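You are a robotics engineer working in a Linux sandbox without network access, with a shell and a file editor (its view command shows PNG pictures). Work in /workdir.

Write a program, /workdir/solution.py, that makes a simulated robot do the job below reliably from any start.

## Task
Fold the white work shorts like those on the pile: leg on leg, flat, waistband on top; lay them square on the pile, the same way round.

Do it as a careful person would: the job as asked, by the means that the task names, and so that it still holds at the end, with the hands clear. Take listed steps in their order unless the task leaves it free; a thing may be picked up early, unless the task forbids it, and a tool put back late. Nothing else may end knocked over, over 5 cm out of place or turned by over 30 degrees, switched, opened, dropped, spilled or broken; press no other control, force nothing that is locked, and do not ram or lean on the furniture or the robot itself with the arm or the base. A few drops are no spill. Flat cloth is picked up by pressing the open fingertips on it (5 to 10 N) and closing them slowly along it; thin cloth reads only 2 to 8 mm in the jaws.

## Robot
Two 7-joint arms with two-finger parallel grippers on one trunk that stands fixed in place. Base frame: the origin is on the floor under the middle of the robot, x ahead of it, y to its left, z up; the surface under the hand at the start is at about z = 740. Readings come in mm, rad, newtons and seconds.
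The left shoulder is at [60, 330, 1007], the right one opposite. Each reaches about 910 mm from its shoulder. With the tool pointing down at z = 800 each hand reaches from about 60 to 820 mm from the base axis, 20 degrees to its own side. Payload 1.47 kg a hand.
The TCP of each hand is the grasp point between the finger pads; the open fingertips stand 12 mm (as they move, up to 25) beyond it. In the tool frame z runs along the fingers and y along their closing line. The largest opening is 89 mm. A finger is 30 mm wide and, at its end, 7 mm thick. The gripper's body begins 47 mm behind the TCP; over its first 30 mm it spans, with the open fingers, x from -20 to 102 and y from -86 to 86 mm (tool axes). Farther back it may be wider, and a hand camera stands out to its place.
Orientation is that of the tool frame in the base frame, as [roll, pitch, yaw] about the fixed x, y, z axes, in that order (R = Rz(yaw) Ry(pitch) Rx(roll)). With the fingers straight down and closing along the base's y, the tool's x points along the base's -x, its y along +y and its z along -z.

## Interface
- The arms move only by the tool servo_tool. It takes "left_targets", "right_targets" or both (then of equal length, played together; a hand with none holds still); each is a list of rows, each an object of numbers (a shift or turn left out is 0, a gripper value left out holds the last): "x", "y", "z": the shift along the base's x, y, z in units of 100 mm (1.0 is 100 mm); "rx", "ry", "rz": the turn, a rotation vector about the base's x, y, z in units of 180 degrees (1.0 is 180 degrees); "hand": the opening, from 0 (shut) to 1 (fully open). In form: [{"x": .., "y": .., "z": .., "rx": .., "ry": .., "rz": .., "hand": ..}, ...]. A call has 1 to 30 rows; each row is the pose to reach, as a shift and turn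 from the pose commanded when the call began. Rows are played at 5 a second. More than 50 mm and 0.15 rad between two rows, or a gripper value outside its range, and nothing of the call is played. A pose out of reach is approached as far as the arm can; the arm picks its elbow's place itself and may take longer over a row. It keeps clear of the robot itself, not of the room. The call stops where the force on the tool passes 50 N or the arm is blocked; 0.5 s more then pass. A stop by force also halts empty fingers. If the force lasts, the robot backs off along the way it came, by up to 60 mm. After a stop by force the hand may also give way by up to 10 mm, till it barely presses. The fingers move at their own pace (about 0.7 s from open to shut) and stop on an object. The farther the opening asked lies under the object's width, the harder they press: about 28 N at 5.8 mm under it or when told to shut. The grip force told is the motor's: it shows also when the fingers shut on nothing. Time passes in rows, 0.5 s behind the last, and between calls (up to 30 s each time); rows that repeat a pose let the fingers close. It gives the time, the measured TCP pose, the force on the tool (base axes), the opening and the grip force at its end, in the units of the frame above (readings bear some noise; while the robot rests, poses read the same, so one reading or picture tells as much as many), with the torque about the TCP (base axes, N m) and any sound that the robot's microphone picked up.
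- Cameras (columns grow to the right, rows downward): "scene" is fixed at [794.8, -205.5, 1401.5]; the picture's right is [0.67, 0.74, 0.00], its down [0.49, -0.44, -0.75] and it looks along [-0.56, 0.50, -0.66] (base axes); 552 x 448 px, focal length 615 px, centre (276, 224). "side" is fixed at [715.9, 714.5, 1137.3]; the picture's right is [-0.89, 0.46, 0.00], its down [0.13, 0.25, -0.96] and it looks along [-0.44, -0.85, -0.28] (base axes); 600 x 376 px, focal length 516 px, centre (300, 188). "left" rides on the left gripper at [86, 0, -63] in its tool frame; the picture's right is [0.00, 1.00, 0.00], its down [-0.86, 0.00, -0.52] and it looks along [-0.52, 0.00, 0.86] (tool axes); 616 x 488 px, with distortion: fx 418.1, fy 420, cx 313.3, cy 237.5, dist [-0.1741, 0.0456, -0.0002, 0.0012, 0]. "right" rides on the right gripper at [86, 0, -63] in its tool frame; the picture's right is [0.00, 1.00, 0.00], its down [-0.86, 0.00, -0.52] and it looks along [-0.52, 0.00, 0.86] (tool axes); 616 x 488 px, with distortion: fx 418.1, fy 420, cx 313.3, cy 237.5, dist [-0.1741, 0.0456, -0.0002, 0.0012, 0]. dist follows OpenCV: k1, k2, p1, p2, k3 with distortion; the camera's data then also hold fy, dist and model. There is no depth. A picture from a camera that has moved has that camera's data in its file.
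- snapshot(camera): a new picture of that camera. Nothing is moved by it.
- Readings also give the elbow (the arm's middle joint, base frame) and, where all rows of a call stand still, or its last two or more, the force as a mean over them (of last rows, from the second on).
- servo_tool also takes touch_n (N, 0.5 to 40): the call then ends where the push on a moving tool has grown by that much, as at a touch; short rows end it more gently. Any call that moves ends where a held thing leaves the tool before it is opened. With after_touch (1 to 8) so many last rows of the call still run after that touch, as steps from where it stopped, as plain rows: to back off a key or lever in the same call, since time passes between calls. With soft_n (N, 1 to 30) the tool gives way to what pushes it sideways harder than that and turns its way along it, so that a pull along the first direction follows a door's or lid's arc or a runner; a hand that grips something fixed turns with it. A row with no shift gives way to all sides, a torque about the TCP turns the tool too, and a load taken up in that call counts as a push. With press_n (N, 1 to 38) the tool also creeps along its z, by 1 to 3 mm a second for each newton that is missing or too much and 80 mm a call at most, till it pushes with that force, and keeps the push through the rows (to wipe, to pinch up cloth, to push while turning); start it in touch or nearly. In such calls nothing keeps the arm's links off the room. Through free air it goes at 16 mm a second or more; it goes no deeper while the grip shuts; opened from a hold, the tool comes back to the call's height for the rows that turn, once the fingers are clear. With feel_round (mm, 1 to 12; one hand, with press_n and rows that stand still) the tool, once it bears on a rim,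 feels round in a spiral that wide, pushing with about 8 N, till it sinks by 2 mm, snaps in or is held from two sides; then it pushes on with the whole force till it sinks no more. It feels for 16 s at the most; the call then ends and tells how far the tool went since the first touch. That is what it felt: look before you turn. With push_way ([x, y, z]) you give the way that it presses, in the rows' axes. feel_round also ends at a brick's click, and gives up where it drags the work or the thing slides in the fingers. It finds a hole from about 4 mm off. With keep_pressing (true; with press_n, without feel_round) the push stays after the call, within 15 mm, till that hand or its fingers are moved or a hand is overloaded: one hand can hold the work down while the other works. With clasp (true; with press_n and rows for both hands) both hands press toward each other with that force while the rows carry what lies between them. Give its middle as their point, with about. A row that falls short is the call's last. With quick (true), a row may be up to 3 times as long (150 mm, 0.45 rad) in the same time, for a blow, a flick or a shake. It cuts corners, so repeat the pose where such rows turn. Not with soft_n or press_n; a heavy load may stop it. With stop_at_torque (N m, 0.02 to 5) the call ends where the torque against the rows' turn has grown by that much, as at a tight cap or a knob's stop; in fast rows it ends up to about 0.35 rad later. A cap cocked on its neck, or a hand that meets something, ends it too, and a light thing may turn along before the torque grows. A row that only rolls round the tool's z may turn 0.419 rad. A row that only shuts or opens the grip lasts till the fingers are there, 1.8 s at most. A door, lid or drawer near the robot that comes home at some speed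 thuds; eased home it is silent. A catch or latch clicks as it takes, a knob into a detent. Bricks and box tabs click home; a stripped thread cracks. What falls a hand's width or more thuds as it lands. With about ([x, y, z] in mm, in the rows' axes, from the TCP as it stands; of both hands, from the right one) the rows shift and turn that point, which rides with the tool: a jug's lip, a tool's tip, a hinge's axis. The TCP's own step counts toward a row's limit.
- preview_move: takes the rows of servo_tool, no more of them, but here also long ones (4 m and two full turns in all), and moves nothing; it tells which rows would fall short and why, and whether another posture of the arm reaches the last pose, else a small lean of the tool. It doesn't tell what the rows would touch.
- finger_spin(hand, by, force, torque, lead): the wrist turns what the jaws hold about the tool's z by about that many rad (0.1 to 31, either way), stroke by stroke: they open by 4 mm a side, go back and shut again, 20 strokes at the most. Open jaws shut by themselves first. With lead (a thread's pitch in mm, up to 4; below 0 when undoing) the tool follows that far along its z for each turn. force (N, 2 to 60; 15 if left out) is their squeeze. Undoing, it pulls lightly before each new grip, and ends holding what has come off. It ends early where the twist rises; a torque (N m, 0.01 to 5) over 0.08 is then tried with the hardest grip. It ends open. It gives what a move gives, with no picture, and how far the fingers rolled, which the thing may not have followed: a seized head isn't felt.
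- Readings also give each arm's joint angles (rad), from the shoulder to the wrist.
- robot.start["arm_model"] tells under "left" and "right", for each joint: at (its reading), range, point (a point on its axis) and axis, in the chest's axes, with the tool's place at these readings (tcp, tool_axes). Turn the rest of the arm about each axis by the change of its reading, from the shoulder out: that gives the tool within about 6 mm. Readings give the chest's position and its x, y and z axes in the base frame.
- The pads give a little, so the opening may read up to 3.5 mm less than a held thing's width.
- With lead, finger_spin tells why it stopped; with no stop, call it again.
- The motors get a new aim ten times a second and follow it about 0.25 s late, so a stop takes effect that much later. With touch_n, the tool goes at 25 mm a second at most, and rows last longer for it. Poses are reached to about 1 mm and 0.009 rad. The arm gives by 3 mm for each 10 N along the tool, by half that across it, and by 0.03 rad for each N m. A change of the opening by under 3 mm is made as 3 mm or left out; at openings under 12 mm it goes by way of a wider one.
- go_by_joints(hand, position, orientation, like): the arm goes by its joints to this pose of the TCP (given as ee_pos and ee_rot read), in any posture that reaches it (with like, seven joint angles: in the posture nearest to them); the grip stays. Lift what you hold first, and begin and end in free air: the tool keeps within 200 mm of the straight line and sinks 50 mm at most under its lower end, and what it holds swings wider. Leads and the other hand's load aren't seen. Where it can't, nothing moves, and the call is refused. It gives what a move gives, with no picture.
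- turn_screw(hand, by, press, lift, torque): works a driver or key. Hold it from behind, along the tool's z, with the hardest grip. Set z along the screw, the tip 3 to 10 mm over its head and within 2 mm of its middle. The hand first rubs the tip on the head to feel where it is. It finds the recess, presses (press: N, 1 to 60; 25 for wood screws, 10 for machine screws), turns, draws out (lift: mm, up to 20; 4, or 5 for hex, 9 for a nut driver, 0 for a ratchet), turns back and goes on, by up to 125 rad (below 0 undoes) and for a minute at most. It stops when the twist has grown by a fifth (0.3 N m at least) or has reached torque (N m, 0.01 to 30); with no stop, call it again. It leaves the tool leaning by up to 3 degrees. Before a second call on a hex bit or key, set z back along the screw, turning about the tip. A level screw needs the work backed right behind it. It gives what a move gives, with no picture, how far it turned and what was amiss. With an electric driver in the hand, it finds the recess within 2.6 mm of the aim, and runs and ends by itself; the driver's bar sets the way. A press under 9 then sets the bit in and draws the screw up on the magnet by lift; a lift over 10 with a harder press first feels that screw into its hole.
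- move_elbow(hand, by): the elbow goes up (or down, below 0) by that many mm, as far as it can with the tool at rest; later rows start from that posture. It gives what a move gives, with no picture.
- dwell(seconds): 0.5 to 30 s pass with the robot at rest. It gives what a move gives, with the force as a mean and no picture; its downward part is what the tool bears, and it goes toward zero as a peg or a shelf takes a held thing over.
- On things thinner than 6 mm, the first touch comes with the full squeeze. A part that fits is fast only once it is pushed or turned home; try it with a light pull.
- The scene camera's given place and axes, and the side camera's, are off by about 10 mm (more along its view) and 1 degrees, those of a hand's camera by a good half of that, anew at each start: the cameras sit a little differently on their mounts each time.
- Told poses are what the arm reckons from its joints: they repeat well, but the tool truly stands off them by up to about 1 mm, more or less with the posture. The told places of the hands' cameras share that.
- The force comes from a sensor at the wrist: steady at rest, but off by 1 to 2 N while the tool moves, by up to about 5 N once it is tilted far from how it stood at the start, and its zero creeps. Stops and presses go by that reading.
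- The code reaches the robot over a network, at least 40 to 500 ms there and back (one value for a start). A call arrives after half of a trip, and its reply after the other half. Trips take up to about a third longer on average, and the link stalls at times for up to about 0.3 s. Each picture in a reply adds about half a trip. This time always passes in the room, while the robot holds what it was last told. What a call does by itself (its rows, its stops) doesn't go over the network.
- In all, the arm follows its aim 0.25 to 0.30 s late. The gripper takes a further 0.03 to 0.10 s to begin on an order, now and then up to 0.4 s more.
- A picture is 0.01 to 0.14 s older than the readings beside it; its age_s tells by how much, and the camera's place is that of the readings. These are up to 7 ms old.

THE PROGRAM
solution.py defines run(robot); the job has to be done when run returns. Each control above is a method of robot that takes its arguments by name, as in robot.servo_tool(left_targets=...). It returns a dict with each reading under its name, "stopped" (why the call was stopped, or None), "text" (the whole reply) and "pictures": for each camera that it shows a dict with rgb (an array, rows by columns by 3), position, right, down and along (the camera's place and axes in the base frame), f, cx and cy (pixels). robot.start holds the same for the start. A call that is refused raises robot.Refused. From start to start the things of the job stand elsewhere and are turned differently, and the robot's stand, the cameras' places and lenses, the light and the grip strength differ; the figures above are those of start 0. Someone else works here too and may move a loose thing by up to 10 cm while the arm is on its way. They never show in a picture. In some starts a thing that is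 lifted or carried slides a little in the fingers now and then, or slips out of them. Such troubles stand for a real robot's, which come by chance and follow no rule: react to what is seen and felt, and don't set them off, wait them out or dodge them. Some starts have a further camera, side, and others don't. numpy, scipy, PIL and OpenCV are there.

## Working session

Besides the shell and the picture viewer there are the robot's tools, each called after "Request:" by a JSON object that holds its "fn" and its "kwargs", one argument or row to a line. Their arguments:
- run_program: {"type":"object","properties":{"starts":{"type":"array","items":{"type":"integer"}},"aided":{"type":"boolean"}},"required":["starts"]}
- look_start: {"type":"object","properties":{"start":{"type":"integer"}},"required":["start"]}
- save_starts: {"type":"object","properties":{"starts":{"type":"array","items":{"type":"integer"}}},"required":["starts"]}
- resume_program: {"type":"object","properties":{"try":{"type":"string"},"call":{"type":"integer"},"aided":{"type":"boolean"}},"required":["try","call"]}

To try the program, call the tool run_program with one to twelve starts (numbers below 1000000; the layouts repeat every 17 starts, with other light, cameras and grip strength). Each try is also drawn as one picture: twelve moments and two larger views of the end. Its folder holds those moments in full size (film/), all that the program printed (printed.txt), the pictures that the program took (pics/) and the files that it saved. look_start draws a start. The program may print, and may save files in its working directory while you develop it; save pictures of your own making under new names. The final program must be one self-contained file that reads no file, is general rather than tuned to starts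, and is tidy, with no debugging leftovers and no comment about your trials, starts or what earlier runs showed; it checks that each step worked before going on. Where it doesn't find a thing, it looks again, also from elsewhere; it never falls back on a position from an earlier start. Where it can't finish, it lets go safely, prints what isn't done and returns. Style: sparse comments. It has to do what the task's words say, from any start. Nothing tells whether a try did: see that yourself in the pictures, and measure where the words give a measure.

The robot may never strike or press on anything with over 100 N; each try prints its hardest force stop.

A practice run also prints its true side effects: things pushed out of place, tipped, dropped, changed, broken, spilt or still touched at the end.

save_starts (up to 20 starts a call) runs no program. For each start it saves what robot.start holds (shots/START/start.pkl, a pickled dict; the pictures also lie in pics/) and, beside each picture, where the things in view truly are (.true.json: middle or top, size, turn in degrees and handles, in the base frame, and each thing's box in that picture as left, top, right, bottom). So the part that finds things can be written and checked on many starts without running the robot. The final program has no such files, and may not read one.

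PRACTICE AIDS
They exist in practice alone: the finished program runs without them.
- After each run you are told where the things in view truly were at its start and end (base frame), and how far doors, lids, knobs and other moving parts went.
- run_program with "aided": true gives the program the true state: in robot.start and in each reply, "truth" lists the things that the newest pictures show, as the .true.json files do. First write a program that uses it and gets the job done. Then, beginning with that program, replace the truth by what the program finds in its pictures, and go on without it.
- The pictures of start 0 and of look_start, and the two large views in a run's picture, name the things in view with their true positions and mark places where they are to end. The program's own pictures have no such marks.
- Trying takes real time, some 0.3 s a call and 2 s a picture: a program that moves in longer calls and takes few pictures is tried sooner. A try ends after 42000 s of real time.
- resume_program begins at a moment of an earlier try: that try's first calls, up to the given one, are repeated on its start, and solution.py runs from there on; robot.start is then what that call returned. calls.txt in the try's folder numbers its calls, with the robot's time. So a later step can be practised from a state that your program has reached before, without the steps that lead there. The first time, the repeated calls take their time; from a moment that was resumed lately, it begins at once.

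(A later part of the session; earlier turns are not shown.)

```bash
cd /workdir && ls && cat main.py
```

```text
b3.py
cal.py
devtail.py
dry.py
dry2.py
endview.py
kin.py
lib.py
log.txt
main.py
mk.sh
mont.py
off.py
pics
runs
shots
show.py
solution.py
stage.py
start0
t1.py
t2.py
tools.py
vis.py
"""Spreads the work shorts, folds them leg on leg and lays them, folded across, on the pile."""
import cv2
import numpy as np
from scipy.ndimage import gaussian_filter1d, grey_closing, map_coordinates
from scipy.optimize import least_squares, minimize
from scipy.spatial.transform import Rotation as Rot

HANDS = ('left', 'right')
SIDE = {'left': 1, 'right': -1}
SHOULDER = {h: np.array([60., 330. * SIDE[h]]) for h in HANDS}
TABLE, TABLE_DEPTH, PILE_TOP = 740., 640., 772.
TIP = 22.  # shut fingertips beyond the TCP
CAMERA = np.array([86., 0., -63.])
GRIPPER = np.array([[x, y, z] for x in (-20, 102) for y in (-86, 86) for z in (-47, -77)]
                   + [[x, y, -200] for x in (-65, 65) for y in (-65, 65)], float)
FINGERS_IN_VIEW = [np.array([[0, 300], [150, 300], [200, 345], [200, 488], [0, 488]]),
                   np.array([[616, 300], [470, 300], [420, 345], [420, 488], [616, 488]])]
# Outline of a folded pair, as (toward the waistband, toward the middle fold).
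FOLDED = np.array([[135, 154], [133, -36], [95, -36], [65, -54], [65, -130], [52, -130],
                   [52, -147], [-103, -134], [-132, -119], [-131, 154]], float)
FOLD_LENGTH = 270.
TOE = .7
TUG = True
END_LEAN = 0.


class Trouble(Exception):
    """A step did not work."""


def norm(v):
    return np.linalg.norm(v, axis=-1)


def unit(v):
    return np.asarray(v, float) / max(norm(v), 1e-9)


def vec(a):
    return np.array([np.cos(a), np.sin(a)])


def ang(v):
    return np.arctan2(v[1], v[0])


def left_of(v):
    return np.array([-v[1], v[0]])


def wrap(a, period=2 * np.pi):
    return (a + period / 2) % period - period / 2


def axes(a):
    return np.array([vec(a), left_of(vec(a))])


# A pose is [x, y, z, yaw, lean x, lean y]; without lean the fingers point straight down.

def pose(xy, z, yaw, lean=(0, 0)):
    return np.array([xy[0], xy[1], z, yaw, lean[0], lean[1]], float)


def orient(p):
    return Rot.from_rotvec([p[5], -p[4], 0]) * Rot.from_euler('xz', [np.pi, p[3]])


def bearing(h, xy):
    return ang(xy[:2] - SHOULDER[h])


def span(h, p):
    """Shoulder to wrist; the arm is straight at 650."""
    z = orient(p).apply([0, 0, 1])
    d = p[:3] - 247 * z - np.r_[SHOULDER[h], 1007]
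    return np.hypot(d @ z, norm(d - (d @ z) * z) - 76)


def hold(h, xy, z, yaw, lean=(0, 0), limit=628):
    """The pose that has the fingertips here, leaning as much as the reach asks."""
    p, out = pose(xy, z, yaw, lean), vec(bearing(h, xy))
    while True:
        p[:3] = np.r_[xy, z] - TIP * orient(p).apply([0, 0, 1])
        if span(h, p) < limit or p[4:] @ out > 1.0 + .3 * min(1, (z - TABLE) / 300):
            break
        p[4:] += .03 * out
    p[2] = max(p[2], TABLE + 12 - orient(p).apply(GRIPPER)[:, 2].min())
    return p


def jaws(h, xy, along, yaw=None):
    """The pose for a pinch that closes along a line, with both fingertips down."""
    yaw = bearing(h, xy) if yaw is None else yaw
    p = pose(xy, TABLE + 28, yaw + wrap(ang(along) + np.pi / 2 - yaw, np.pi))
    out = vec(p[3]) * np.sign(vec(p[3]) @ vec(bearing(h, xy)))
    while span(h, p) > 635 and norm(p[4:]) < .75:
        p[4:] += .03 * out
        p[:2] = xy - 25 * p[4:]
    return p


def eye(h, xy, height, yaw):
    """The pose that shows this point in the part of the picture that the fingers leave free."""
    out = vec(bearing(h, xy))
    for back in range(0, 500, 15):
        p = pose(xy, 0, yaw, .36 * vec(yaw) + np.arctan2(back, height) * out)
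        p[:3] = np.r_[xy - back * out, TABLE + height] - orient(p).apply(CAMERA)
        if span(h, p) < 625:
            break
    return p


def parked(h):
    return pose([370, 450 * SIDE[h]], 1150, 0, (.5, 0))


class View:
    """A picture from a hand's camera."""

    def __init__(self, data, mount=np.zeros(6)):
        self.data = data
        told = np.c_[data['right'], data['down'], data['along']]
        self.place = data['position'] + told @ mount[:3]
        self.axes = told @ Rot.from_rotvec(mount[3:] / 500).as_matrix()
        self.lens = np.array([[data['f'], 0, data['cx']], [0, data['fy'], data['cy']], [0, 0, 1]])

    def pixels(self, xy, z):
        q = (np.concatenate([xy, np.full_like(xy[..., :1], z)], -1) - self.place) @ self.axes
        x, y = np.moveaxis(q[..., :2] / np.maximum(q[..., 2:], 1), -1, 0)
        k1, k2, p1, p2, k3 = self.data['dist']
        r = np.minimum(x * x + y * y, 4)
        g = 1 + r * (k1 + r * (k2 + r * k3))
        n = [x * g + 2 * p1 * x * y + p2 * (r + 2 * x * x), y * g + p1 * (r + 2 * y * y) + 2 * p2 * x * y]
        return np.stack(n, -1) * self.lens.diagonal()[:2] + self.lens[:2, 2]

    def points(self, uv, z):
        n = cv2.undistortPoints(np.asarray(uv, float).reshape(-1, 1, 2), self.lens, np.array(self.data['dist']))
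        ray = np.c_[n[:, 0], np.ones(len(n))] @ self.axes.T
        return (self.place + ray * (z - self.place[2]) / np.minimum(ray[:, 2:], -.05))[:, :2]

    def sample(self, image, xy, z):
        uv = self.pixels(xy, z)
        return map_coordinates(image, [uv[..., 1], uv[..., 0]], order=1, output=float)

    def colours(self, blur):
        return np.log(cv2.GaussianBlur(self.data['rgb'].astype(np.float32), (0, 0), blur) + 4)

    def clear(self):
        mask = np.pad(np.ones(np.array(self.data['rgb'].shape[:2]) - 8, np.uint8), 4)
        return cv2.fillPoly(mask, FINGERS_IN_VIEW, 0)

    def cloth(self, edge):
        """Mask of what is white and lies on the brown table."""
        colours = self.colours(.9)
        tint, blue = colours[..., 0] - colours[..., 2], colours[..., 2]
        x = self.points(np.indices(tint.shape)[::-1].transpose(1, 2, 0), TABLE)[:, 0].reshape(tint.shape)
        table = (x > edge + 6) & (x < edge + TABLE_DEPTH) & (self.clear() > 0)
        wood = table & (tint > .42)
        if wood.sum() < 500:
            return np.zeros(tint.shape, np.uint8)
        pale = table & (tint < np.median(tint[wood]) - .3) & (blue > np.median(blue[wood]) + .3)
        if pale.sum() < 500:
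            return np.zeros(tint.shape, np.uint8)
        white = np.median(blue[pale])
        floor = np.where(table, min(np.median(blue[wood]) + .1, white - .9), white - .42)
        mask = (tint < .55 * np.median(tint[pale]) + .45 * np.median(tint[wood])) & (blue > floor)
        mask &= x < edge + TABLE_DEPTH
        return cv2.morphologyEx(mask.astype(np.uint8), cv2.MORPH_OPEN, disk(5))

    def specks(self, edge):
        """Pixel places of the table top's light specks."""
        colours = self.colours(.5)
        tint = cv2.medianBlur(np.clip((colours[..., 0] - colours[..., 2]) * 200, 0, 255).astype(np.uint8), 15)
        wood = cv2.erode((tint > 84).astype(np.uint8) & self.clear(), disk(9))
        light = colours[..., 1] + colours[..., 2]
        d = cv2.GaussianBlur(light, (0, 0), 1.1) - cv2.GaussianBlur(light, (0, 0), 4)
        v, u = np.nonzero((d == cv2.dilate(d, disk(7))) & (d > .2) & (wood > 0))
        v, u = (k[np.argsort(-d[v, u])[:200]] for k in (v, u))
        if not len(u):
            return np.zeros((1, 2))
        before, after = np.c_[d[v, u - 1], d[v - 1, u]], np.c_[d[v, u + 1], d[v + 1, u]]
        uv = np.c_[u, v] + (before - after) / (2 * (before + after - 2 * d[v, u, None]) - 1e-6)
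        return uv[self.points(uv, TABLE)[:, 0] > edge + 10]


def disk(n):
    return cv2.getStructuringElement(cv2.MORPH_ELLIPSE, (n, n))


def grid(xs, ys):
    return np.stack(np.meshgrid(xs, ys, indexing='ij'), -1).astype(float)


def table_edge(views):
    xs, steps = np.arange(100, 520, 2.), []
    for view in views:
        red = view.sample(view.colours(1)[..., 0], grid(xs, view.place[1] + np.arange(-120, 120, 4)), TABLE)
        steps.append(np.where(red[:-4] > 0, red[4:] - red[:-4], 0))
    return xs[2 + np.argmax(np.percentile(np.hstack(steps), 30, axis=1))]


def mount_error(pictures, edge):
    """Shift and turn of a camera on its mount that make the table's specks agree between pictures."""
    specks = [View(p).specks(edge) for p in pictures]

    def on_table(mount):
        return [View(p, mount).points(s, TABLE) for p, s in zip(pictures, specks)]

    def misfit(mount):
        seen = on_table(mount)
        miss = np.concatenate([seen[i][a] - seen[j][b] for i, j, a, b in pairs])
        return np.r_[(miss / np.sqrt(1 + norm(miss)[:, None] * 5 / radius)).ravel(), mount * .15]

    mount = np.zeros(6)
    for radius in (32, 8, 3):
        seen, pairs = on_table(mount), []
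        for i in range(len(seen)):
            for j in range(i):
                shift = seen[i][:, None] - seen[j]
                a, b = np.nonzero(norm(shift) < radius)
                like = np.c_[shift[a, b], seen[i][a] * .03]
                votes = (norm(like[:, None] - like) < 3.5).sum(1)
                agreed = votes >= max(4, .6 * votes.max(initial=0) * (radius > 10))
                pairs.append((i, j, a[agreed], b[agreed]))
        if sum(len(p[2]) for p in pairs) < 15:
            return np.zeros(6)
        mount = least_squares(misfit, mount).x
    return mount if np.abs(mount).max() < 35 else np.zeros(6)


def resample(polygon, step):
    closed = np.r_[polygon, polygon[:1]]
    run = np.r_[0, np.cumsum(norm(np.diff(closed, axis=0)))]
    return np.stack([np.interp(np.arange(0, run[-1], step), run, c) for c in closed.T], -1)


def find_pile(view, edge):
    """Place (x, y, turn) of the folded pairs' outline, and how well it fits, up to 1."""
    signed = cv2.GaussianBlur((view.cloth(edge) * 2. - 1) * view.clear(), (0, 0), 1.5)
    rim = resample(FOLDED, 8)
    inward = np.array([left_of(unit(d)) for d in np.roll(rim, 1, 0) - np.roll(rim, -1, 0)])

    def fit(place, depth):
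        inside, outside = (view.sample(signed, place[..., None, :2] + (rim + d * inward) @ turn, PILE_TOP)
                           for d in (depth, -depth) for turn in [axes(place.flat[2])])
        return (inside - outside).mean(-1) / 2

    spots = grid(np.arange(edge + 130, edge + 520, 14), view.place[1] + np.arange(-400, 400, 14)).reshape(-1, 2)
    spots = spots[view.sample(signed, spots, PILE_TOP) > .5]
    if not len(spots):
        return None, 0
    tries = np.array([np.c_[spots, np.full(len(spots), a)] for a in np.arange(-.8, .81, .1)])
    place = tries.reshape(-1, 3)[np.argmax([fit(t, 16) for t in tries])]
    for depth in (10, 4, 1):
        first = place + np.r_[[np.zeros(3)], np.diag([depth, depth, depth / 200])]
        place = minimize(lambda p: -fit(p, depth), place, method='Nelder-Mead', options={'initial_simplex': first}).x
    return place, fit(place, 10)


def waist_corners(view, outline):
    """Square corners of the outline with the waistband's stitching, as (score, tip, along band, along seam)."""
    n, shade = len(outline), view.colours(.6)[..., 1]
    ahead, behind = np.roll(outline, -14, 0) - outline, np.roll(outline, 14, 0) - outline
    bend = np.arctan2(ahead[:, 0] * behind[:, 1] - ahead[:, 1] * behind[:, 0], (ahead * behind).sum(1)) % (2 * np.pi)
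    free = view.sample(view.clear(), outline, TABLE + 8) > .99
    found = []
    for i in np.nonzero(bend < 2.2)[0]:
        if bend[i] > bend[np.arange(i - 12, i + 13) % n].min() or not free[np.arange(i - 25, i + 26) % n].all():
            continue
        a, b = (outline[(i + way * np.arange(70)) % n] for way in (1, -1))
        da, db = (unit(s[14:22].mean(0) - s[5:11].mean(0)) for s in (a, b))
        square = np.exp(-((np.arccos(da @ db) - 1.5) / .4) ** 2)
        if square < .05:
            continue
        tip = a[5:22].mean(0) + da * np.linalg.solve(np.c_[da, -db], b[5:22].mean(0) - a[5:22].mean(0))[0]
        sharp = 1 / (1 + (norm(outline - tip).min() / 4) ** 2)
        for seam, band, down in ((a, db, da), (b, da, db)):
            best = 0
            for slant in (-.2, 0, .2):
                across = unit(band + slant * down) * np.arange(4, 17)[:, None]
                profile = gaussian_filter1d(view.sample(shade, seam[:, None] + across, TABLE + 8).mean(1), 1)
                dark = np.minimum(grey_closing(profile, 17) - profile, .15)
                best = max(best, gaussian_filter1d(dark, 3)[34:50].max() - np.median(dark[8:64]))
            found.append((best * 20 * square * sharp, (tip + outline[i]) / 2, band, down))
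    return sorted(found, key=lambda c: -c[0])


def extreme(outline, near, way, radius=50):
    close = outline[norm(outline - near) < radius]
    if not len(close):
        raise Trouble('a corner of the shorts is not where it was laid')
    return close[np.argmax(close @ way)]


class Arms:
    """Moves, pinches and pictures."""

    def __init__(self, robot):
        self.robot, self.state = robot, robot.start
        self.mount = {h: np.zeros(6) for h in HANDS}

    def at(self, h):
        place, turn = np.array(self.state[h + '_ee_pos']), Rot.from_euler('xyz', self.state[h + '_ee_rot'])
        z = turn.apply([0, 0, 1])
        lean = np.arccos(np.clip(-z[2], -1, 1)) * unit(z[:2])
        yaw = ang((Rot.from_rotvec([-lean[1], lean[0], 0]) * turn).apply([1, 0, 0]))
        return np.r_[place, bearing(h, place) + wrap(yaw - bearing(h, place)), lean]

    def tip(self, h):
        p = self.at(h)
        return p[:3] + TIP * orient(p).apply([0, 0, 1])

    def holds(self, h):
        return 1.2 < self.state[h + '_width'] < 25

    def move(self, *goals, step=46, opening=None, **options):
        """Through these poses, each {hand: pose}; True if nothing stopped it."""
        now = {h: self.at(h) for goal in goals for h in goal}
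        rows = []
        for goal in goals:
            shift = {h: goal.get(h, now[h]) - now[h] for h in now}
            turn = .36 if options.get('quick') else .115
            n = int(max(1 + max(norm(d[:3]) / step, norm(d[3:]) / turn) for d in shift.values()))
            rows += [{h: now[h] + shift[h] * (i + 1) / n for h in now} for i in range(n)]
            now = rows[-1]
        for first in range(0, len(rows), 30):
            targets = {}
            for h in now:
                start = self.at(h)
                steps = [np.r_[(r[h] - start)[:3] / 100, (orient(r[h]) * orient(start).inv()).as_rotvec() / np.pi]
                         for r in rows[first:first + 30]]
                hand = {} if opening is None else {'hand': opening}
                targets[h + '_targets'] = [dict(zip(('x', 'y', 'z', 'rx', 'ry', 'rz'), s.tolist()), **hand) for s in steps]
            self.state = self.robot.servo_tool(**targets, **options)
            if self.state['stopped']:
                return False
        return True

    def carry(self, *goals, **options):
        done = self.move(*goals, **options)
        if not all(self.holds(h) for h in goals[-1]):
            raise Trouble('the cloth slipped out of the fingers')
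        if not done or any(norm((self.at(h) - p)[:3]) > 25 for h, p in goals[-1].items()):
            raise Trouble('an arm did not get through')
< truncated lines 371-466 >
...tlines(v)]
            seen = [s for s in seen if s[1][1] < self.pile[1] + 100 and s[1][0] > self.edge]
            return max(seen, key=lambda s: s[0], default=(0, None))

        area, self.shorts = largest(views)
        for h, y in (('left', 100), ('right', -250), ('left', 400)):
            if area < 25000:
                area, self.shorts = largest([self.arms.look(h, np.array([self.edge + 280, y]), 600, 0)])
        if area < 25000:
            raise Trouble('the shorts were not found')

    def pile_outline(self):
        return self.pile[:2] + FOLDED @ axes(self.pile[2])

    def outlines(self, view, least=2000, z=TABLE + 8, with_pile=False):
        """Outlines of white things, counter-clockwise, a point for each mm."""
        mask = view.cloth(self.edge)
        if not with_pile:
            pile = view.pixels(resample(self.pile_outline(), 20), PILE_TOP - 8).astype(np.int32)
            mask &= 1 - cv2.dilate(cv2.fillPoly(np.zeros_like(mask), [pile], 1), disk(25))
        contours = cv2.findContours(mask, cv2.RETR_EXTERNAL, cv2.CHAIN_APPROX_NONE)[0]
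        return [resample(view.points(gaussian_filter1d(c[:, 0] * 1., 1, axis=0, mode='wrap'), z), 1)
                for c in contours if cv2.contourArea(c) > least]

    def outline(self, view, near, **options):
        seen = self.outlines(view, **options)
        if not seen:
            raise Trouble('the shorts are not in view')
        return max(seen, key=lambda o: cv2.pointPolygonTest(o.astype(np.float32), tuple(map(float, near)), True))

    def place_to_spread(self):
        """Middle of the waistband of the spread shorts."""
        low, high = self.room + 320, self.pile_outline()[:, 1].min() - 320
        return np.array([max(730, self.edge + 490), np.clip(0, low, high) if low < high else (low + high) / 2])

    def take(self, h, xy, along, inward, yaw=None, **options):
        for deeper in (0, 7, 14):
            if self.arms.pinch({h: jaws(h, xy + deeper * inward, along, yaw)}, **options):
                return
            self.arms.release({h: -inward})
        raise Trouble('the fingers got no cloth')

    def inspect(self, tip):
        view = self.arms.look('left', tip, 290)
        return [c for c in waist_corners(view, self.outline(view, tip)) if norm(c[1] - tip) < 25]

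    def take_first_corner(self):
        """Returns the yaw at which the held waistband runs off to the right."""
        arms = self.arms
        for _ in range(4):
            view = arms.look('left', self.shorts, 520)
            outline = self.outline(view, self.shorts)
            moved, self.shorts = norm(outline.mean(0) - self.shorts), outline.mean(0)
            if moved > 60:
                continue
            tips = []
            for _, tip, _, _ in waist_corners(view, outline):
                tips += [tip] * all(norm(tip - t) > 10 for t in tips)
            seen = [c for tip in tips[:3] for c in self.inspect(tip)]
            best = self.inspect(max(seen, key=lambda c: c[0])[1]) if seen else []
            if best and best[0][0] > .1:
                _, tip, band, seam = best[0]
                inward = unit(band + seam)
                self.take('left', tip + 9 * inward, inward, inward)
                return arms.at('left')[3] + wrap(-np.pi / 2 - ang(band))
        raise Trouble('no corner of the waistband was found')

    def take_second_corner(self, yaw):
        """Trails the hanging shorts over the table so that the far end of the waistband lies free."""
        arms, way = self.arms, axes(np.pi / 2 - .5)
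        start = np.array([self.edge + 110, max(self.room + 130, self.place_to_spread()[1] - 220, -230)])
        arms.carry({'left': hold('left', arms.tip('left')[:2], 870, arms.at('left')[3])})
        for turn in (-2.5, -2., -3.):
            path = [(0, 0, 1395, 0), (300, 0, 1130, 0), (370, -125, 1090, 0), (500, -85, 950, .25), (600, 0, 860, .5)]
            arms.carry(*[{'left': hold('left', start + (a, b) @ way, z, yaw + turn, -lean * way[0], 622)}
                         for a, b, z, lean in path])
            near, grip = start + (350, -150) @ way, arms.tip('left')[:2]
            view = arms.look('right', near, 450, alone=False)
            for score, tip, band, seam in waist_corners(view, self.outline(view, near)):
                if score > .04 and 200 < norm(grip - tip) < 390 and band @ unit(grip - tip) > .5:
                    self.take('right', tip + 6 * band + 16 * seam, band, band)
                    return arms.at('right')[3] + wrap(np.pi / 2 - ang(band))
            arms.travel({'right': parked('right')})
        raise Trouble('the second corner of the waistband was not found')

    def lay_flat(self, yaws):
        """Hangs the shorts from both waist corners, stretches the waistband and lays them down."""
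        arms, (x, y) = self.arms, self.place_to_spread()

        def both(back, z, half, lean=0):
            return {h: hold(h, np.array([x - back, y + SIDE[h] * half]), z, yaws[h] + SIDE[h] * TOE, (lean, 0), 622)
                    for h in HANDS}

        tips = {h: arms.tip(h)[:2] for h in HANDS}
        middle = (tips['left'] + tips['right']) / 2
        half = min(150, norm(tips['left'] - middle))
        arms.carry({h: hold(h, t + 15 * unit(middle - t) - (20, 0), 880, arms.at(h)[3]) for h, t in tips.items()},
                   both(480, 1245, half, .2))
        arms.move(both(480, 1245, 195, .2), step=5, touch_n=5)
        half = (arms.tip('left') - arms.tip('right'))[1] / 2 - 3
        arms.carry(both(455, 1205, half, .1), both(240, 965, half), both(15, 762, half))
        arms.release({h: (.5, .8 * SIDE[h]) for h in HANDS})
        return {h: np.array([x, y + SIDE[h] * (half + 10)]) for h in HANDS}

    def overview(self, middle, height=640):
        return self.arms.look('left' if middle[1] > -60 else 'right', middle, height, 0)

    def measure_flat(self, corners):
        """Waist corners, hem corners, the shorts' axes, and by how much they fall short of lying flat."""
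        middle = (corners['left'] + corners['right']) / 2 - (240, 0)
        outline = self.outline(self.overview(middle), middle + (100, 0))
        waist = {h: extreme(outline, corners[h], (1, SIDE[h])) for h in HANDS}
        frame = axes(ang(waist['left'] - waist['right']) - np.pi / 2)
        origin = (waist['left'] + waist['right']) / 2
        up, across = ((outline - origin) @ frame.T).T
        hems, short = {}, 345 - norm(waist['left'] - waist['right'])
        for h in HANDS:
            corner, hip = np.argmax(SIDE[h] * across - up), np.abs(up + 260) < 15
            hems[h] = outline[corner]
            short = max(short, 265 - SIDE[h] * across[corner], 450 + up[corner],
                        245 - (SIDE[h] * across[hip]).max(initial=0))
        return waist, hems, frame, short

    def spread(self):
        arms, waist = self.arms, None
        for attempt in range(4):
            if waist:
                far, left = frame
                for h in HANDS:
                    self.take(h, waist[h] - 3 * SIDE[h] * left - 15 * far, left, -SIDE[h] * left)
                yaws = {h: arms.at(h)[3] - ang(far) for h in HANDS}
            else:
                yaws = {'left': self.take_first_corner()}
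                yaws['right'] = self.take_second_corner(yaws['left'])
            waist, hems, frame, short = self.measure_flat(self.lay_flat(yaws))
            if short < 8 + 8 * attempt:
                return waist, hems, frame
            if short > 120 or norm(waist['left'] - waist['right']) < 290:
                raise Trouble('the shorts did not open')
        raise Trouble('the shorts did not lie flat')

    def flip(self, h, to, rise, turn=0):
        """Carries the pinched corner over in an arc."""
        start, yaw = self.arms.tip(h)[:2], self.arms.at(h)[3]
        self.arms.carry(*[{h: hold(h, start + (to - start) * (1 - np.cos(t)) / 2 - (18 * np.sin(t), 0),
                                   765 + rise * np.sin(t), yaw + turn * t / np.pi)}
                          for t in np.linspace(0, np.pi, 7)[1:]])

    def fold_leg_on_leg(self, waist, hems, frame):
        arms, (far, left) = self.arms, frame
        h = min(HANDS, key=lambda k: max(norm(c - SHOULDER[k]) for c in waist.values()))
        middle, hem = (waist['left'] + waist['right']) / 2, hems['right']
        pull = min(40, 300 + (hem - middle) @ left)
        if TUG and pull > 15:
            self.take('right', hem + 4 * left + 17 * far, left, left)
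            arms.carry({'right': hold('right', arms.tip('right')[:2] + 5 * far - (pull + 5) * left, 765, arms.at('right')[3])})
            arms.release({'right': -left})
            hem = hem - pull * left + 5 * far
            arms.travel({'right': parked('right')})
        self.take(h, waist['left'] - 2 * left - 14 * far, left, -left)
        self.flip(h, waist['right'] + 6 * left - 10 * far, 130)
        arms.release({h: -left})
        outline = self.outline(self.overview(middle - 260 * far, 560), middle - 200 * far - 80 * left)
        corner = extreme(outline, middle - 280 * far + 230 * left, left, 130)
        self.take(h, corner - 8 * left, left, -left)
        self.flip(h, hem + 18 * far + 9 * left, 165, -np.pi / 4)
        arms.release({h: -.4 * (far + left)})
        return middle - 235 * far - 140 * left

    def measure_half(self, middle):
        """Ends of the line along which the halved shorts are to be folded across."""
        outline = self.outline(self.overview(middle, 620), middle)
        top, corner = (outline[np.argmax(outline @ way)] for way in ((1, 1.2), (1, -.35)))
        fold = outline[(np.abs(norm(outline - top) - 150) < 90) & (outline[:, 1] > middle[1] + 60)]
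        if len(fold) < 50:
            raise Trouble('the legs do not lie on each other')
        slope = np.polyfit(*fold.T, 1)
        frame = axes(np.arctan(slope[0]))
        local = (outline - top) @ frame.T
        if not (440 < -local[:, 0].min() < 510 and 260 < np.ptp(local[:, 1]) < 345 and local[:, 1].max() < 35):
            raise Trouble('the legs do not lie on each other')
        seam = outline[local[:, 1] < -200]
        outer = seam[np.argmin(np.abs(norm(seam - corner) - np.hypot(FOLD_LENGTH + 6, 85)))]
        inner = top + (-FOLD_LENGTH, local[np.abs(local[:, 0] + 235) < 15, 1].max()) @ frame
        return inner, outer

    def lay_on_pile(self, inner, outer):
        """Lifts the halved shorts along the cross fold and trails them onto the pile, waistband first."""
        arms, across = self.arms, unit(inner - outer)
        if not arms.pinch({'left': jaws('left', inner - 19 * across, left_of(across), 1),
                           'right': jaws('right', outer + 22 * across, left_of(across), 1)}, .75):
            raise Trouble('the fingers got no cloth')
        tips = {h: arms.tip(h)[:2] for h in HANDS}
        gap = norm(tips['left'] - tips['right']) + 3
        yaws = {h: arms.at(h)[3] - ang(across) for h in HANDS}

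        def both(xy, z, across, lean=0):
            return {h: hold(h, xy - across * gap * (h == 'right'), z, yaws[h] + ang(across), -lean * left_of(across), 645)
                    for h in HANDS}

        far, left = axes(self.pile[2])
        goal = self.pile[:2] - 125 * far + 136 * left
        path = [(FOLD_LENGTH + 12, 300), (FOLD_LENGTH - 5, 262), (190, 205), (120, 145), (50, 72), (0, 20)]

        def aside(s, z):
            return next((o for o in range(0, 600, 5)
                         if span('right', both(goal + s * far - o * left, PILE_TOP + z, left)['right']) < 646), 600)

        # Where the right arm cannot reach, the shorts land beside their place and are drawn in afterwards.
        back = next((b for b in range(0, 200, 5) if aside(path[1][0] - b, path[1][1]) <= max(160, 2 * b)), 200)
        back = max(0, back - 10)
        needs = [max(aside(min(s, path[1][0]) - back, z), 2 * back) for s, z in path]
        offsets = np.maximum.accumulate(needs[::-1])[::-1]
        if span('right', both(goal + (path[0][0] - back) * far - offsets[0] * left, PILE_TOP + 300, left)['right']) > 646:
            path[0] = (path[1][0], 300)
        start = both(tips['left'] - 40 * left_of(across), 1085, across)
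        arms.carry(both(tips['left'], 850, across), start)
        ways = [both(goal + (s - back) * far - o * left, PILE_TOP + z - 25 * (back > 40) * (1 - s / 280), left, END_LEAN * (1 - s / 280))
                for (s, z), o in zip(path, offsets)]
        arms.carry(ways[0])
        arms.carry(*ways[1:])
        arms.release({h: -.5 * far for h in HANDS}, .4)
        arms.travel({'right': hold('right', np.array([420., 50]), 1000, .8)})
        return back * far + offsets[-1] * left

    def draw_in(self, shift):
        """Pulls the folded shorts by their middle fold to the pile's edge."""
        arms, (far, left) = self.arms, axes(self.pile[2])
        self.arms.look('left', self.pile[:2] - shift / 2, 560, self.pile[2])
        end = self.pile[:2] + 138 * left + min(50, -5 + 135 * (shift @ far) / (shift @ left)) * far
        self.take('left', end - shift, far, -left, self.pile[2] + 1, opening=.6, surface=PILE_TOP)
        yaw, way = arms.at('left')[3], unit(shift)
        arms.carry({'left': hold('left', end - shift + 15 * way, PILE_TOP + 40, yaw)},
                   {'left': hold('left', end, PILE_TOP + 40, yaw)},
                   {'left': hold('left', end + 8 * way, PILE_TOP + 22, yaw)}, step=25)
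        arms.release({'left': .5 * left}, .4)

    def overhang(self):
        """How far the shorts stand out over the pile's far, left, near and right edges."""
        view = self.arms.look('left', self.pile[:2], 560, self.pile[2])
        local = (self.outline(view, self.pile[:2], z=PILE_TOP + 8, with_pile=True) - self.pile[:2]) @ axes(self.pile[2]).T
        return np.r_[local.max(0) - FOLDED.max(0), FOLDED.min(0) - local.min(0)]

    def let_go(self):
        arms = self.arms
        holding = [h for h in HANDS if arms.holds(h)]
        if holding:
            spot, tips = self.place_to_spread() - (200, 0), {h: arms.tip(h) for h in holding}
            shift = spot - np.mean([t[:2] for t in tips.values()], 0)
            if max(t[2] for t in tips.values()) < 900:
                shift *= 0
            arms.move(*[{h: hold(h, t[:2] + shift, z or t[2], arms.at(h)[3]) for h, t in tips.items()} for z in (0, 830)])
        low = [h for h in HANDS if arms.tip(h)[2] < 900 or h in holding]
        if low:
            arms.release({h: (0, 0) for h in low})
        arms.travel({h: parked(h) for h in HANDS})

    def attempt(self):
        inner, outer = self.measure_half(self.fold_leg_on_leg(*self.spread()))
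        self.locate_pile()
        shift = self.lay_on_pile(inner, outer)
        if norm(shift) > 12:
            self.draw_in(shift)
        return self.overhang()


def run(robot):
    job = Job(robot)
    try:
        job.survey()
        print('overhang', job.attempt())
    except Trouble as trouble:
        print(f'Not done: {trouble}.')
    job.let_go()
```

```bash
cd /workdir && cat devtail.py mk.sh dry2.py stage.py endview.py off.py; ls runs
```

```text
# ---- development only ----
import builtins, time, zlib, functools, traceback
_LOG = open('log.txt', 'w'); _T0 = time.time(); _STACK = []
def _log(*a): builtins.print(*a, file=_LOG, flush=True)
def _fmt(v):
    if isinstance(v, dict): return '{' + ', '.join(f'{k}: {_fmt(x)}' for k, x in v.items()) + '}'
    if isinstance(v, (list, tuple)): return '[' + ', '.join(_fmt(x) for x in v[:6]) + ']'
    if isinstance(v, np.ndarray): return str(np.round(v, 2).tolist()) if v.size < 12 else f'<{v.shape}>'
    if isinstance(v, (float, np.floating)): return str(round(float(v), 2))
    return str(v) if isinstance(v, (int, str, bool, np.integer, type(None))) else '.'
def _trace(fn, scope=True):
    @functools.wraps(fn)
    def g(*a, **k):
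        if scope: _STACK.append(fn.__name__)
        try:
            r = fn(*a, **k); _log('=', fn.__name__, _fmt(r)); return r
        except Trouble as e:
            _log('= TROUBLE', fn.__name__, e); raise
        finally:
            if scope: _STACK.pop()
    return g
for _n, _f in list(vars(Job).items()):
    if callable(_f) and _n not in ('__init__', 'outline', 'outlines', 'pile_outline', 'place_to_spread', 'overview'): setattr(Job, _n, _trace(_f))
for _n in ('table_edge', 'mount_error', 'find_pile', 'waist_corners'): globals()[_n] = _trace(globals()[_n], False)
class _Robot:
    def __init__(s, r): s.r = r; s.start = r.start; s.Refused = r.Refused; s.n = 0; s.arms = Arms(r)
    def __getattr__(s, name):
        def call(**k):
            s.n += 1; r = getattr(s.r, name)(**k); tag = _STACK[-1] if _STACK else ''
            if name == 'snapshot':
                t = next((t for t in r.get('truth', []) if t['name'] == 'white work shorts'), None)
                p = [(t['centre'], t['yaw']) for t in r.get('truth', []) if t['name'].startswith('folded')]
                _log(f"snap {tag} ('{k['camera']}',)", {**({a: t[a] for a in ('own_corners', 'neck', 'lies_open', 'top_z', 'corners')} if t else {}), 'pile': p})
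                return r
            s.arms.state = r
            _log(s.n, '/'.join(_STACK[-2:]), name[:5], 't', r['time'], 'real', round(time.time() - _T0), *[
                f"| {h[0]} {np.round(s.arms.at(h)[:3]).astype(int).tolist()} {np.round(s.arms.at(h)[3:], 2).tolist()} F{round(float(norm(np.array(r[h + '_wrist_force']))), 1)} w{r[h + '_width']} q{np.round(r[h + '_joint angles'], 1).tolist()}"
                for h in HANDS if h + '_targets' in k or k.get('hand') == h])
            for l in r['text'].split('\n'):
                if l and not l.startswith(('left_', 'right_', 'time', 'chest', 'left joints', 'right joints', 'stops so')) and 'as much as was asked' not in l: _log('   !', l)
            return r
        return call
_run = run
def run(robot):
    rng = np.random.default_rng(zlib.crc32(robot.start['pictures']['left']['rgb'].tobytes()))
    for name, values in VARIANTS.items():
        globals()[name] = values[rng.integers(len(values))]; _log('variant', name, globals()[name])
    _log('left', robot.start['left_ee_pos'])
    _run(_Robot(robot))
#!/bin/bash
# mk.sh "{variants}" : development build
cat main.py devtail.py > solution.py; echo "VARIANTS = ${1:-dict()}" >> solution.py
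import sys, runpy, numpy as np, tools, stage, dry, kin
from cal import X0
LAY = {0: (190, 60), 1: (190, 40), 2: (240, 80), 3: (240, -130), 4: (190, 20), 5: (240, -30), 7: (240, 0), 8: (190, 120), 9: (190, 20), 10: (240, 50), 12: (190, 50), 15: (240, 120)}
for k in map(int,sys.argv[1:]):
    G=runpy.run_path('solution.py'); G=G['run'].__globals__
    T=stage.tagged(f'runs/007_start{k}'); P={t or ('pile' if 'left' in f else 'heap' if 'right' in f else ''):f for t,f,l in T}
    class D(dry.Dry):
        def snapshot(s,camera):
            tag=G['_STACK'][-1]
            f={'survey':P['pile'] if camera=='left' else P['heap'],'locate_pile':P['pile'],'take_first_corner':P['heap'],'inspect':P['heap'],'take_second_corner':P['laid'],'measure_flat':P['flat'],'fold_leg_on_leg':P['band folded'],'measure_half':P['half']}.get(tag,P.get('laid on pile'))
            return {'pictures':{camera:tools.load(f)},'text':'','stopped':None}
    G['table_edge']=lambda v:X0[k]
    G['Job'].place_to_spread=lambda s:np.array([X0[k]+485.,LAY[k][1]])
    G['run'](D(k)); print(''.join(l[:230].rstrip()+'\n' for l in open('log.txt') if l[0]=='=' and 'waist_c' not in l and 'inspect' not in l and 'take None' not in l))
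import sys, glob, os, re, numpy as np, cv2
from tools import *
def runs_of(n): return sorted(glob.glob(f'runs/{n}_*'),key=lambda s:int(s.split('start')[-1]))
def handpics(run):
    return [f for f in sorted(glob.glob(run+'/pics/*.png')) if ('left' in f or 'right' in f) and not os.path.basename(f).startswith('000')]
def tagged(run):
    fs=[f for f in sorted(glob.glob(run+'/pics/*.png')) if not os.path.basename(f).startswith('000')]; out=[]
    for l in open(run+'/log.txt'):
        m=re.match(r"snap (.*?) ?\((.*?)\)",l)
        if m:
            for c in re.findall(r"'(\w+)'",m.group(2)):
                if fs and c in os.path.basename(fs[0]): out.append((m.group(1),fs.pop(0),l))
    return out
def top(f, z=750, size=700, res=1.6, at=None):
    c=load(f); p=c['position']+c['along']*(z-c['position'][2])/c['along'][2]
    if at is not None: p=p+np.r_[at,0]
    x1,y1=p[0]+size/2,p[1]+size/2
    return gridlines(ortho(c,x1-size,x1,y1-size,y1,z,res),x1,y1,res,100)
def sheet(n,tag,out,size=700,px=440,nc=4,z=750,at=None,raw=False):
    ims=[]
    for r in runs_of(n):
        for t,f,l in tagged(r):
            if t not in tag.split('|'): continue
            im=load(f)['rgb'] if raw else top(f,z,size,size/px,at)
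            cv2.putText(im,r.split('_')[-1]+' '+os.path.basename(f)[:3]+' '+t,(60,50),0,.6,(255,0,255),2); ims.append(im)
    save(out,grid(ims,nc,px,int(px*.8) if raw else px))
from stage import *
import pickle
PILE={0:(506,550,4),1:(517,533,16),2:(509,604,-20),3:(575,303,-9),4:(447,506,16),5:(464,398,-2),6:(435,399,18),7:(596,423,15),8:(508,662,20),9:(468,496,21),10:(517,493,-21),12:(482,509,3),13:(614,336,-5),15:(493,601,0),16:(535,704,17)}
def framed(f,pc,psi,z=788,size=440,res=.8):
    c=load(f); g=np.array([np.cos(psi),np.sin(psi)]); l=np.array([-g[1],g[0]])
    a=np.arange(size/2,-size/2,-res); A,B=np.meshgrid(a,a,indexing='ij')
    P=np.array(pc)+A[...,None]*g+B[...,None]*l
    uv=project(c,np.dstack([P,np.full_like(A,z)])).astype(np.float32)
    im=cv2.remap(c['rgb'],uv[...,0],uv[...,1],cv2.INTER_CUBIC)
    im=np.clip(im*(220/np.percentile(im,98)),0,255).astype(np.uint8)
    px=lambda b,a:(int((size/2-b)/res),int((size/2-a)/res))
    for m,col in ((0,(0,255,0)),(15,(255,255,0)),(-25,(0,200,255))):
        cv2.rectangle(im,px(158.5+m,139+m),px(-158.5-m,-139-m),col,1)
    return im
if __name__=='__main__':
    ims=[]
    for r in runs_of(sys.argv[1]):
        k=int(r.split('start')[-1])%17
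        fs=[f for t,f,l in tagged(r) if t in sys.argv[2].split('|')]
        if not fs: continue
        x,y,a=PILE[k]; im=framed(fs[-1],(x,y),np.radians(a)); cv2.putText(im,r.split('_')[-1],(10,20),0,.6,(255,0,255),2); ims.append(im)
    save('pics/s1.png',grid(ims,3 if len(ims)<10 else 4))
import sys, glob, os, ast, numpy as np, cv2
from main import *
import tools, stage
from cal import X0
from endview import PILE
def V(f,m=np.zeros(6)): return View(tools.load(f),m)
def job(k):
    j=Job.__new__(Job); j.edge=X0[k]; x,y,a=PILE[k]; j.pile=np.array([x,y,np.radians(a)]); return j
if __name__=='__main__':
  import time
  for r in stage.runs_of('007'):
    k=int(r.split('start')[-1]); T=stage.tagged(r); j=job(k)
    fl=[f for t,f,l in T if t=='flat'][0]
    t0=time.time(); p,s=find_pile(V(T[0][1]),X0[k])
    print('==',k,'edge',table_edge([V(fl)]),X0[k],'pile',(p[:2]-j.pile[:2]).round(1),np.degrees(p[2]-j.pile[2]).round(1),round(s,2),'heap fit',round(find_pile(V(T[1][1]),X0[k])[1],2),round(time.time()-t0,1))
    for t,f,l in T:
        if (t=='' and 'right' in f) or t=='laid':
            C=np.array(ast.literal_eval(l[l.index('{'):])['own_corners'])[:,:2]; v=V(f); w=C[3 if t=='' else 2]
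            o=j.outline(v,C.mean(0))
            print('  ',t,[(round(c[0],2),int(norm(c[1]-w)),int(np.degrees(ang(c[2])))) for c in waist_corners(v,o)[:5]])
002_start0
003_start0
004_start0
004_start14
004_start5
005_start0
005_start1
005_start10
005_start12
005_start13
005_start14
005_start2
005_start4
005_start5
005_start6
005_start7
005_start9
006_start0
006_start1
006_start10
006_start12
006_start15
006_start16
006_start2
006_start4
006_start6
006_start7
006_start8
006_start9
007_start0
007_start1
007_start10
007_start12
007_start15
007_start2
007_start3
007_start4
007_start5
007_start7
007_start8
007_start9
```

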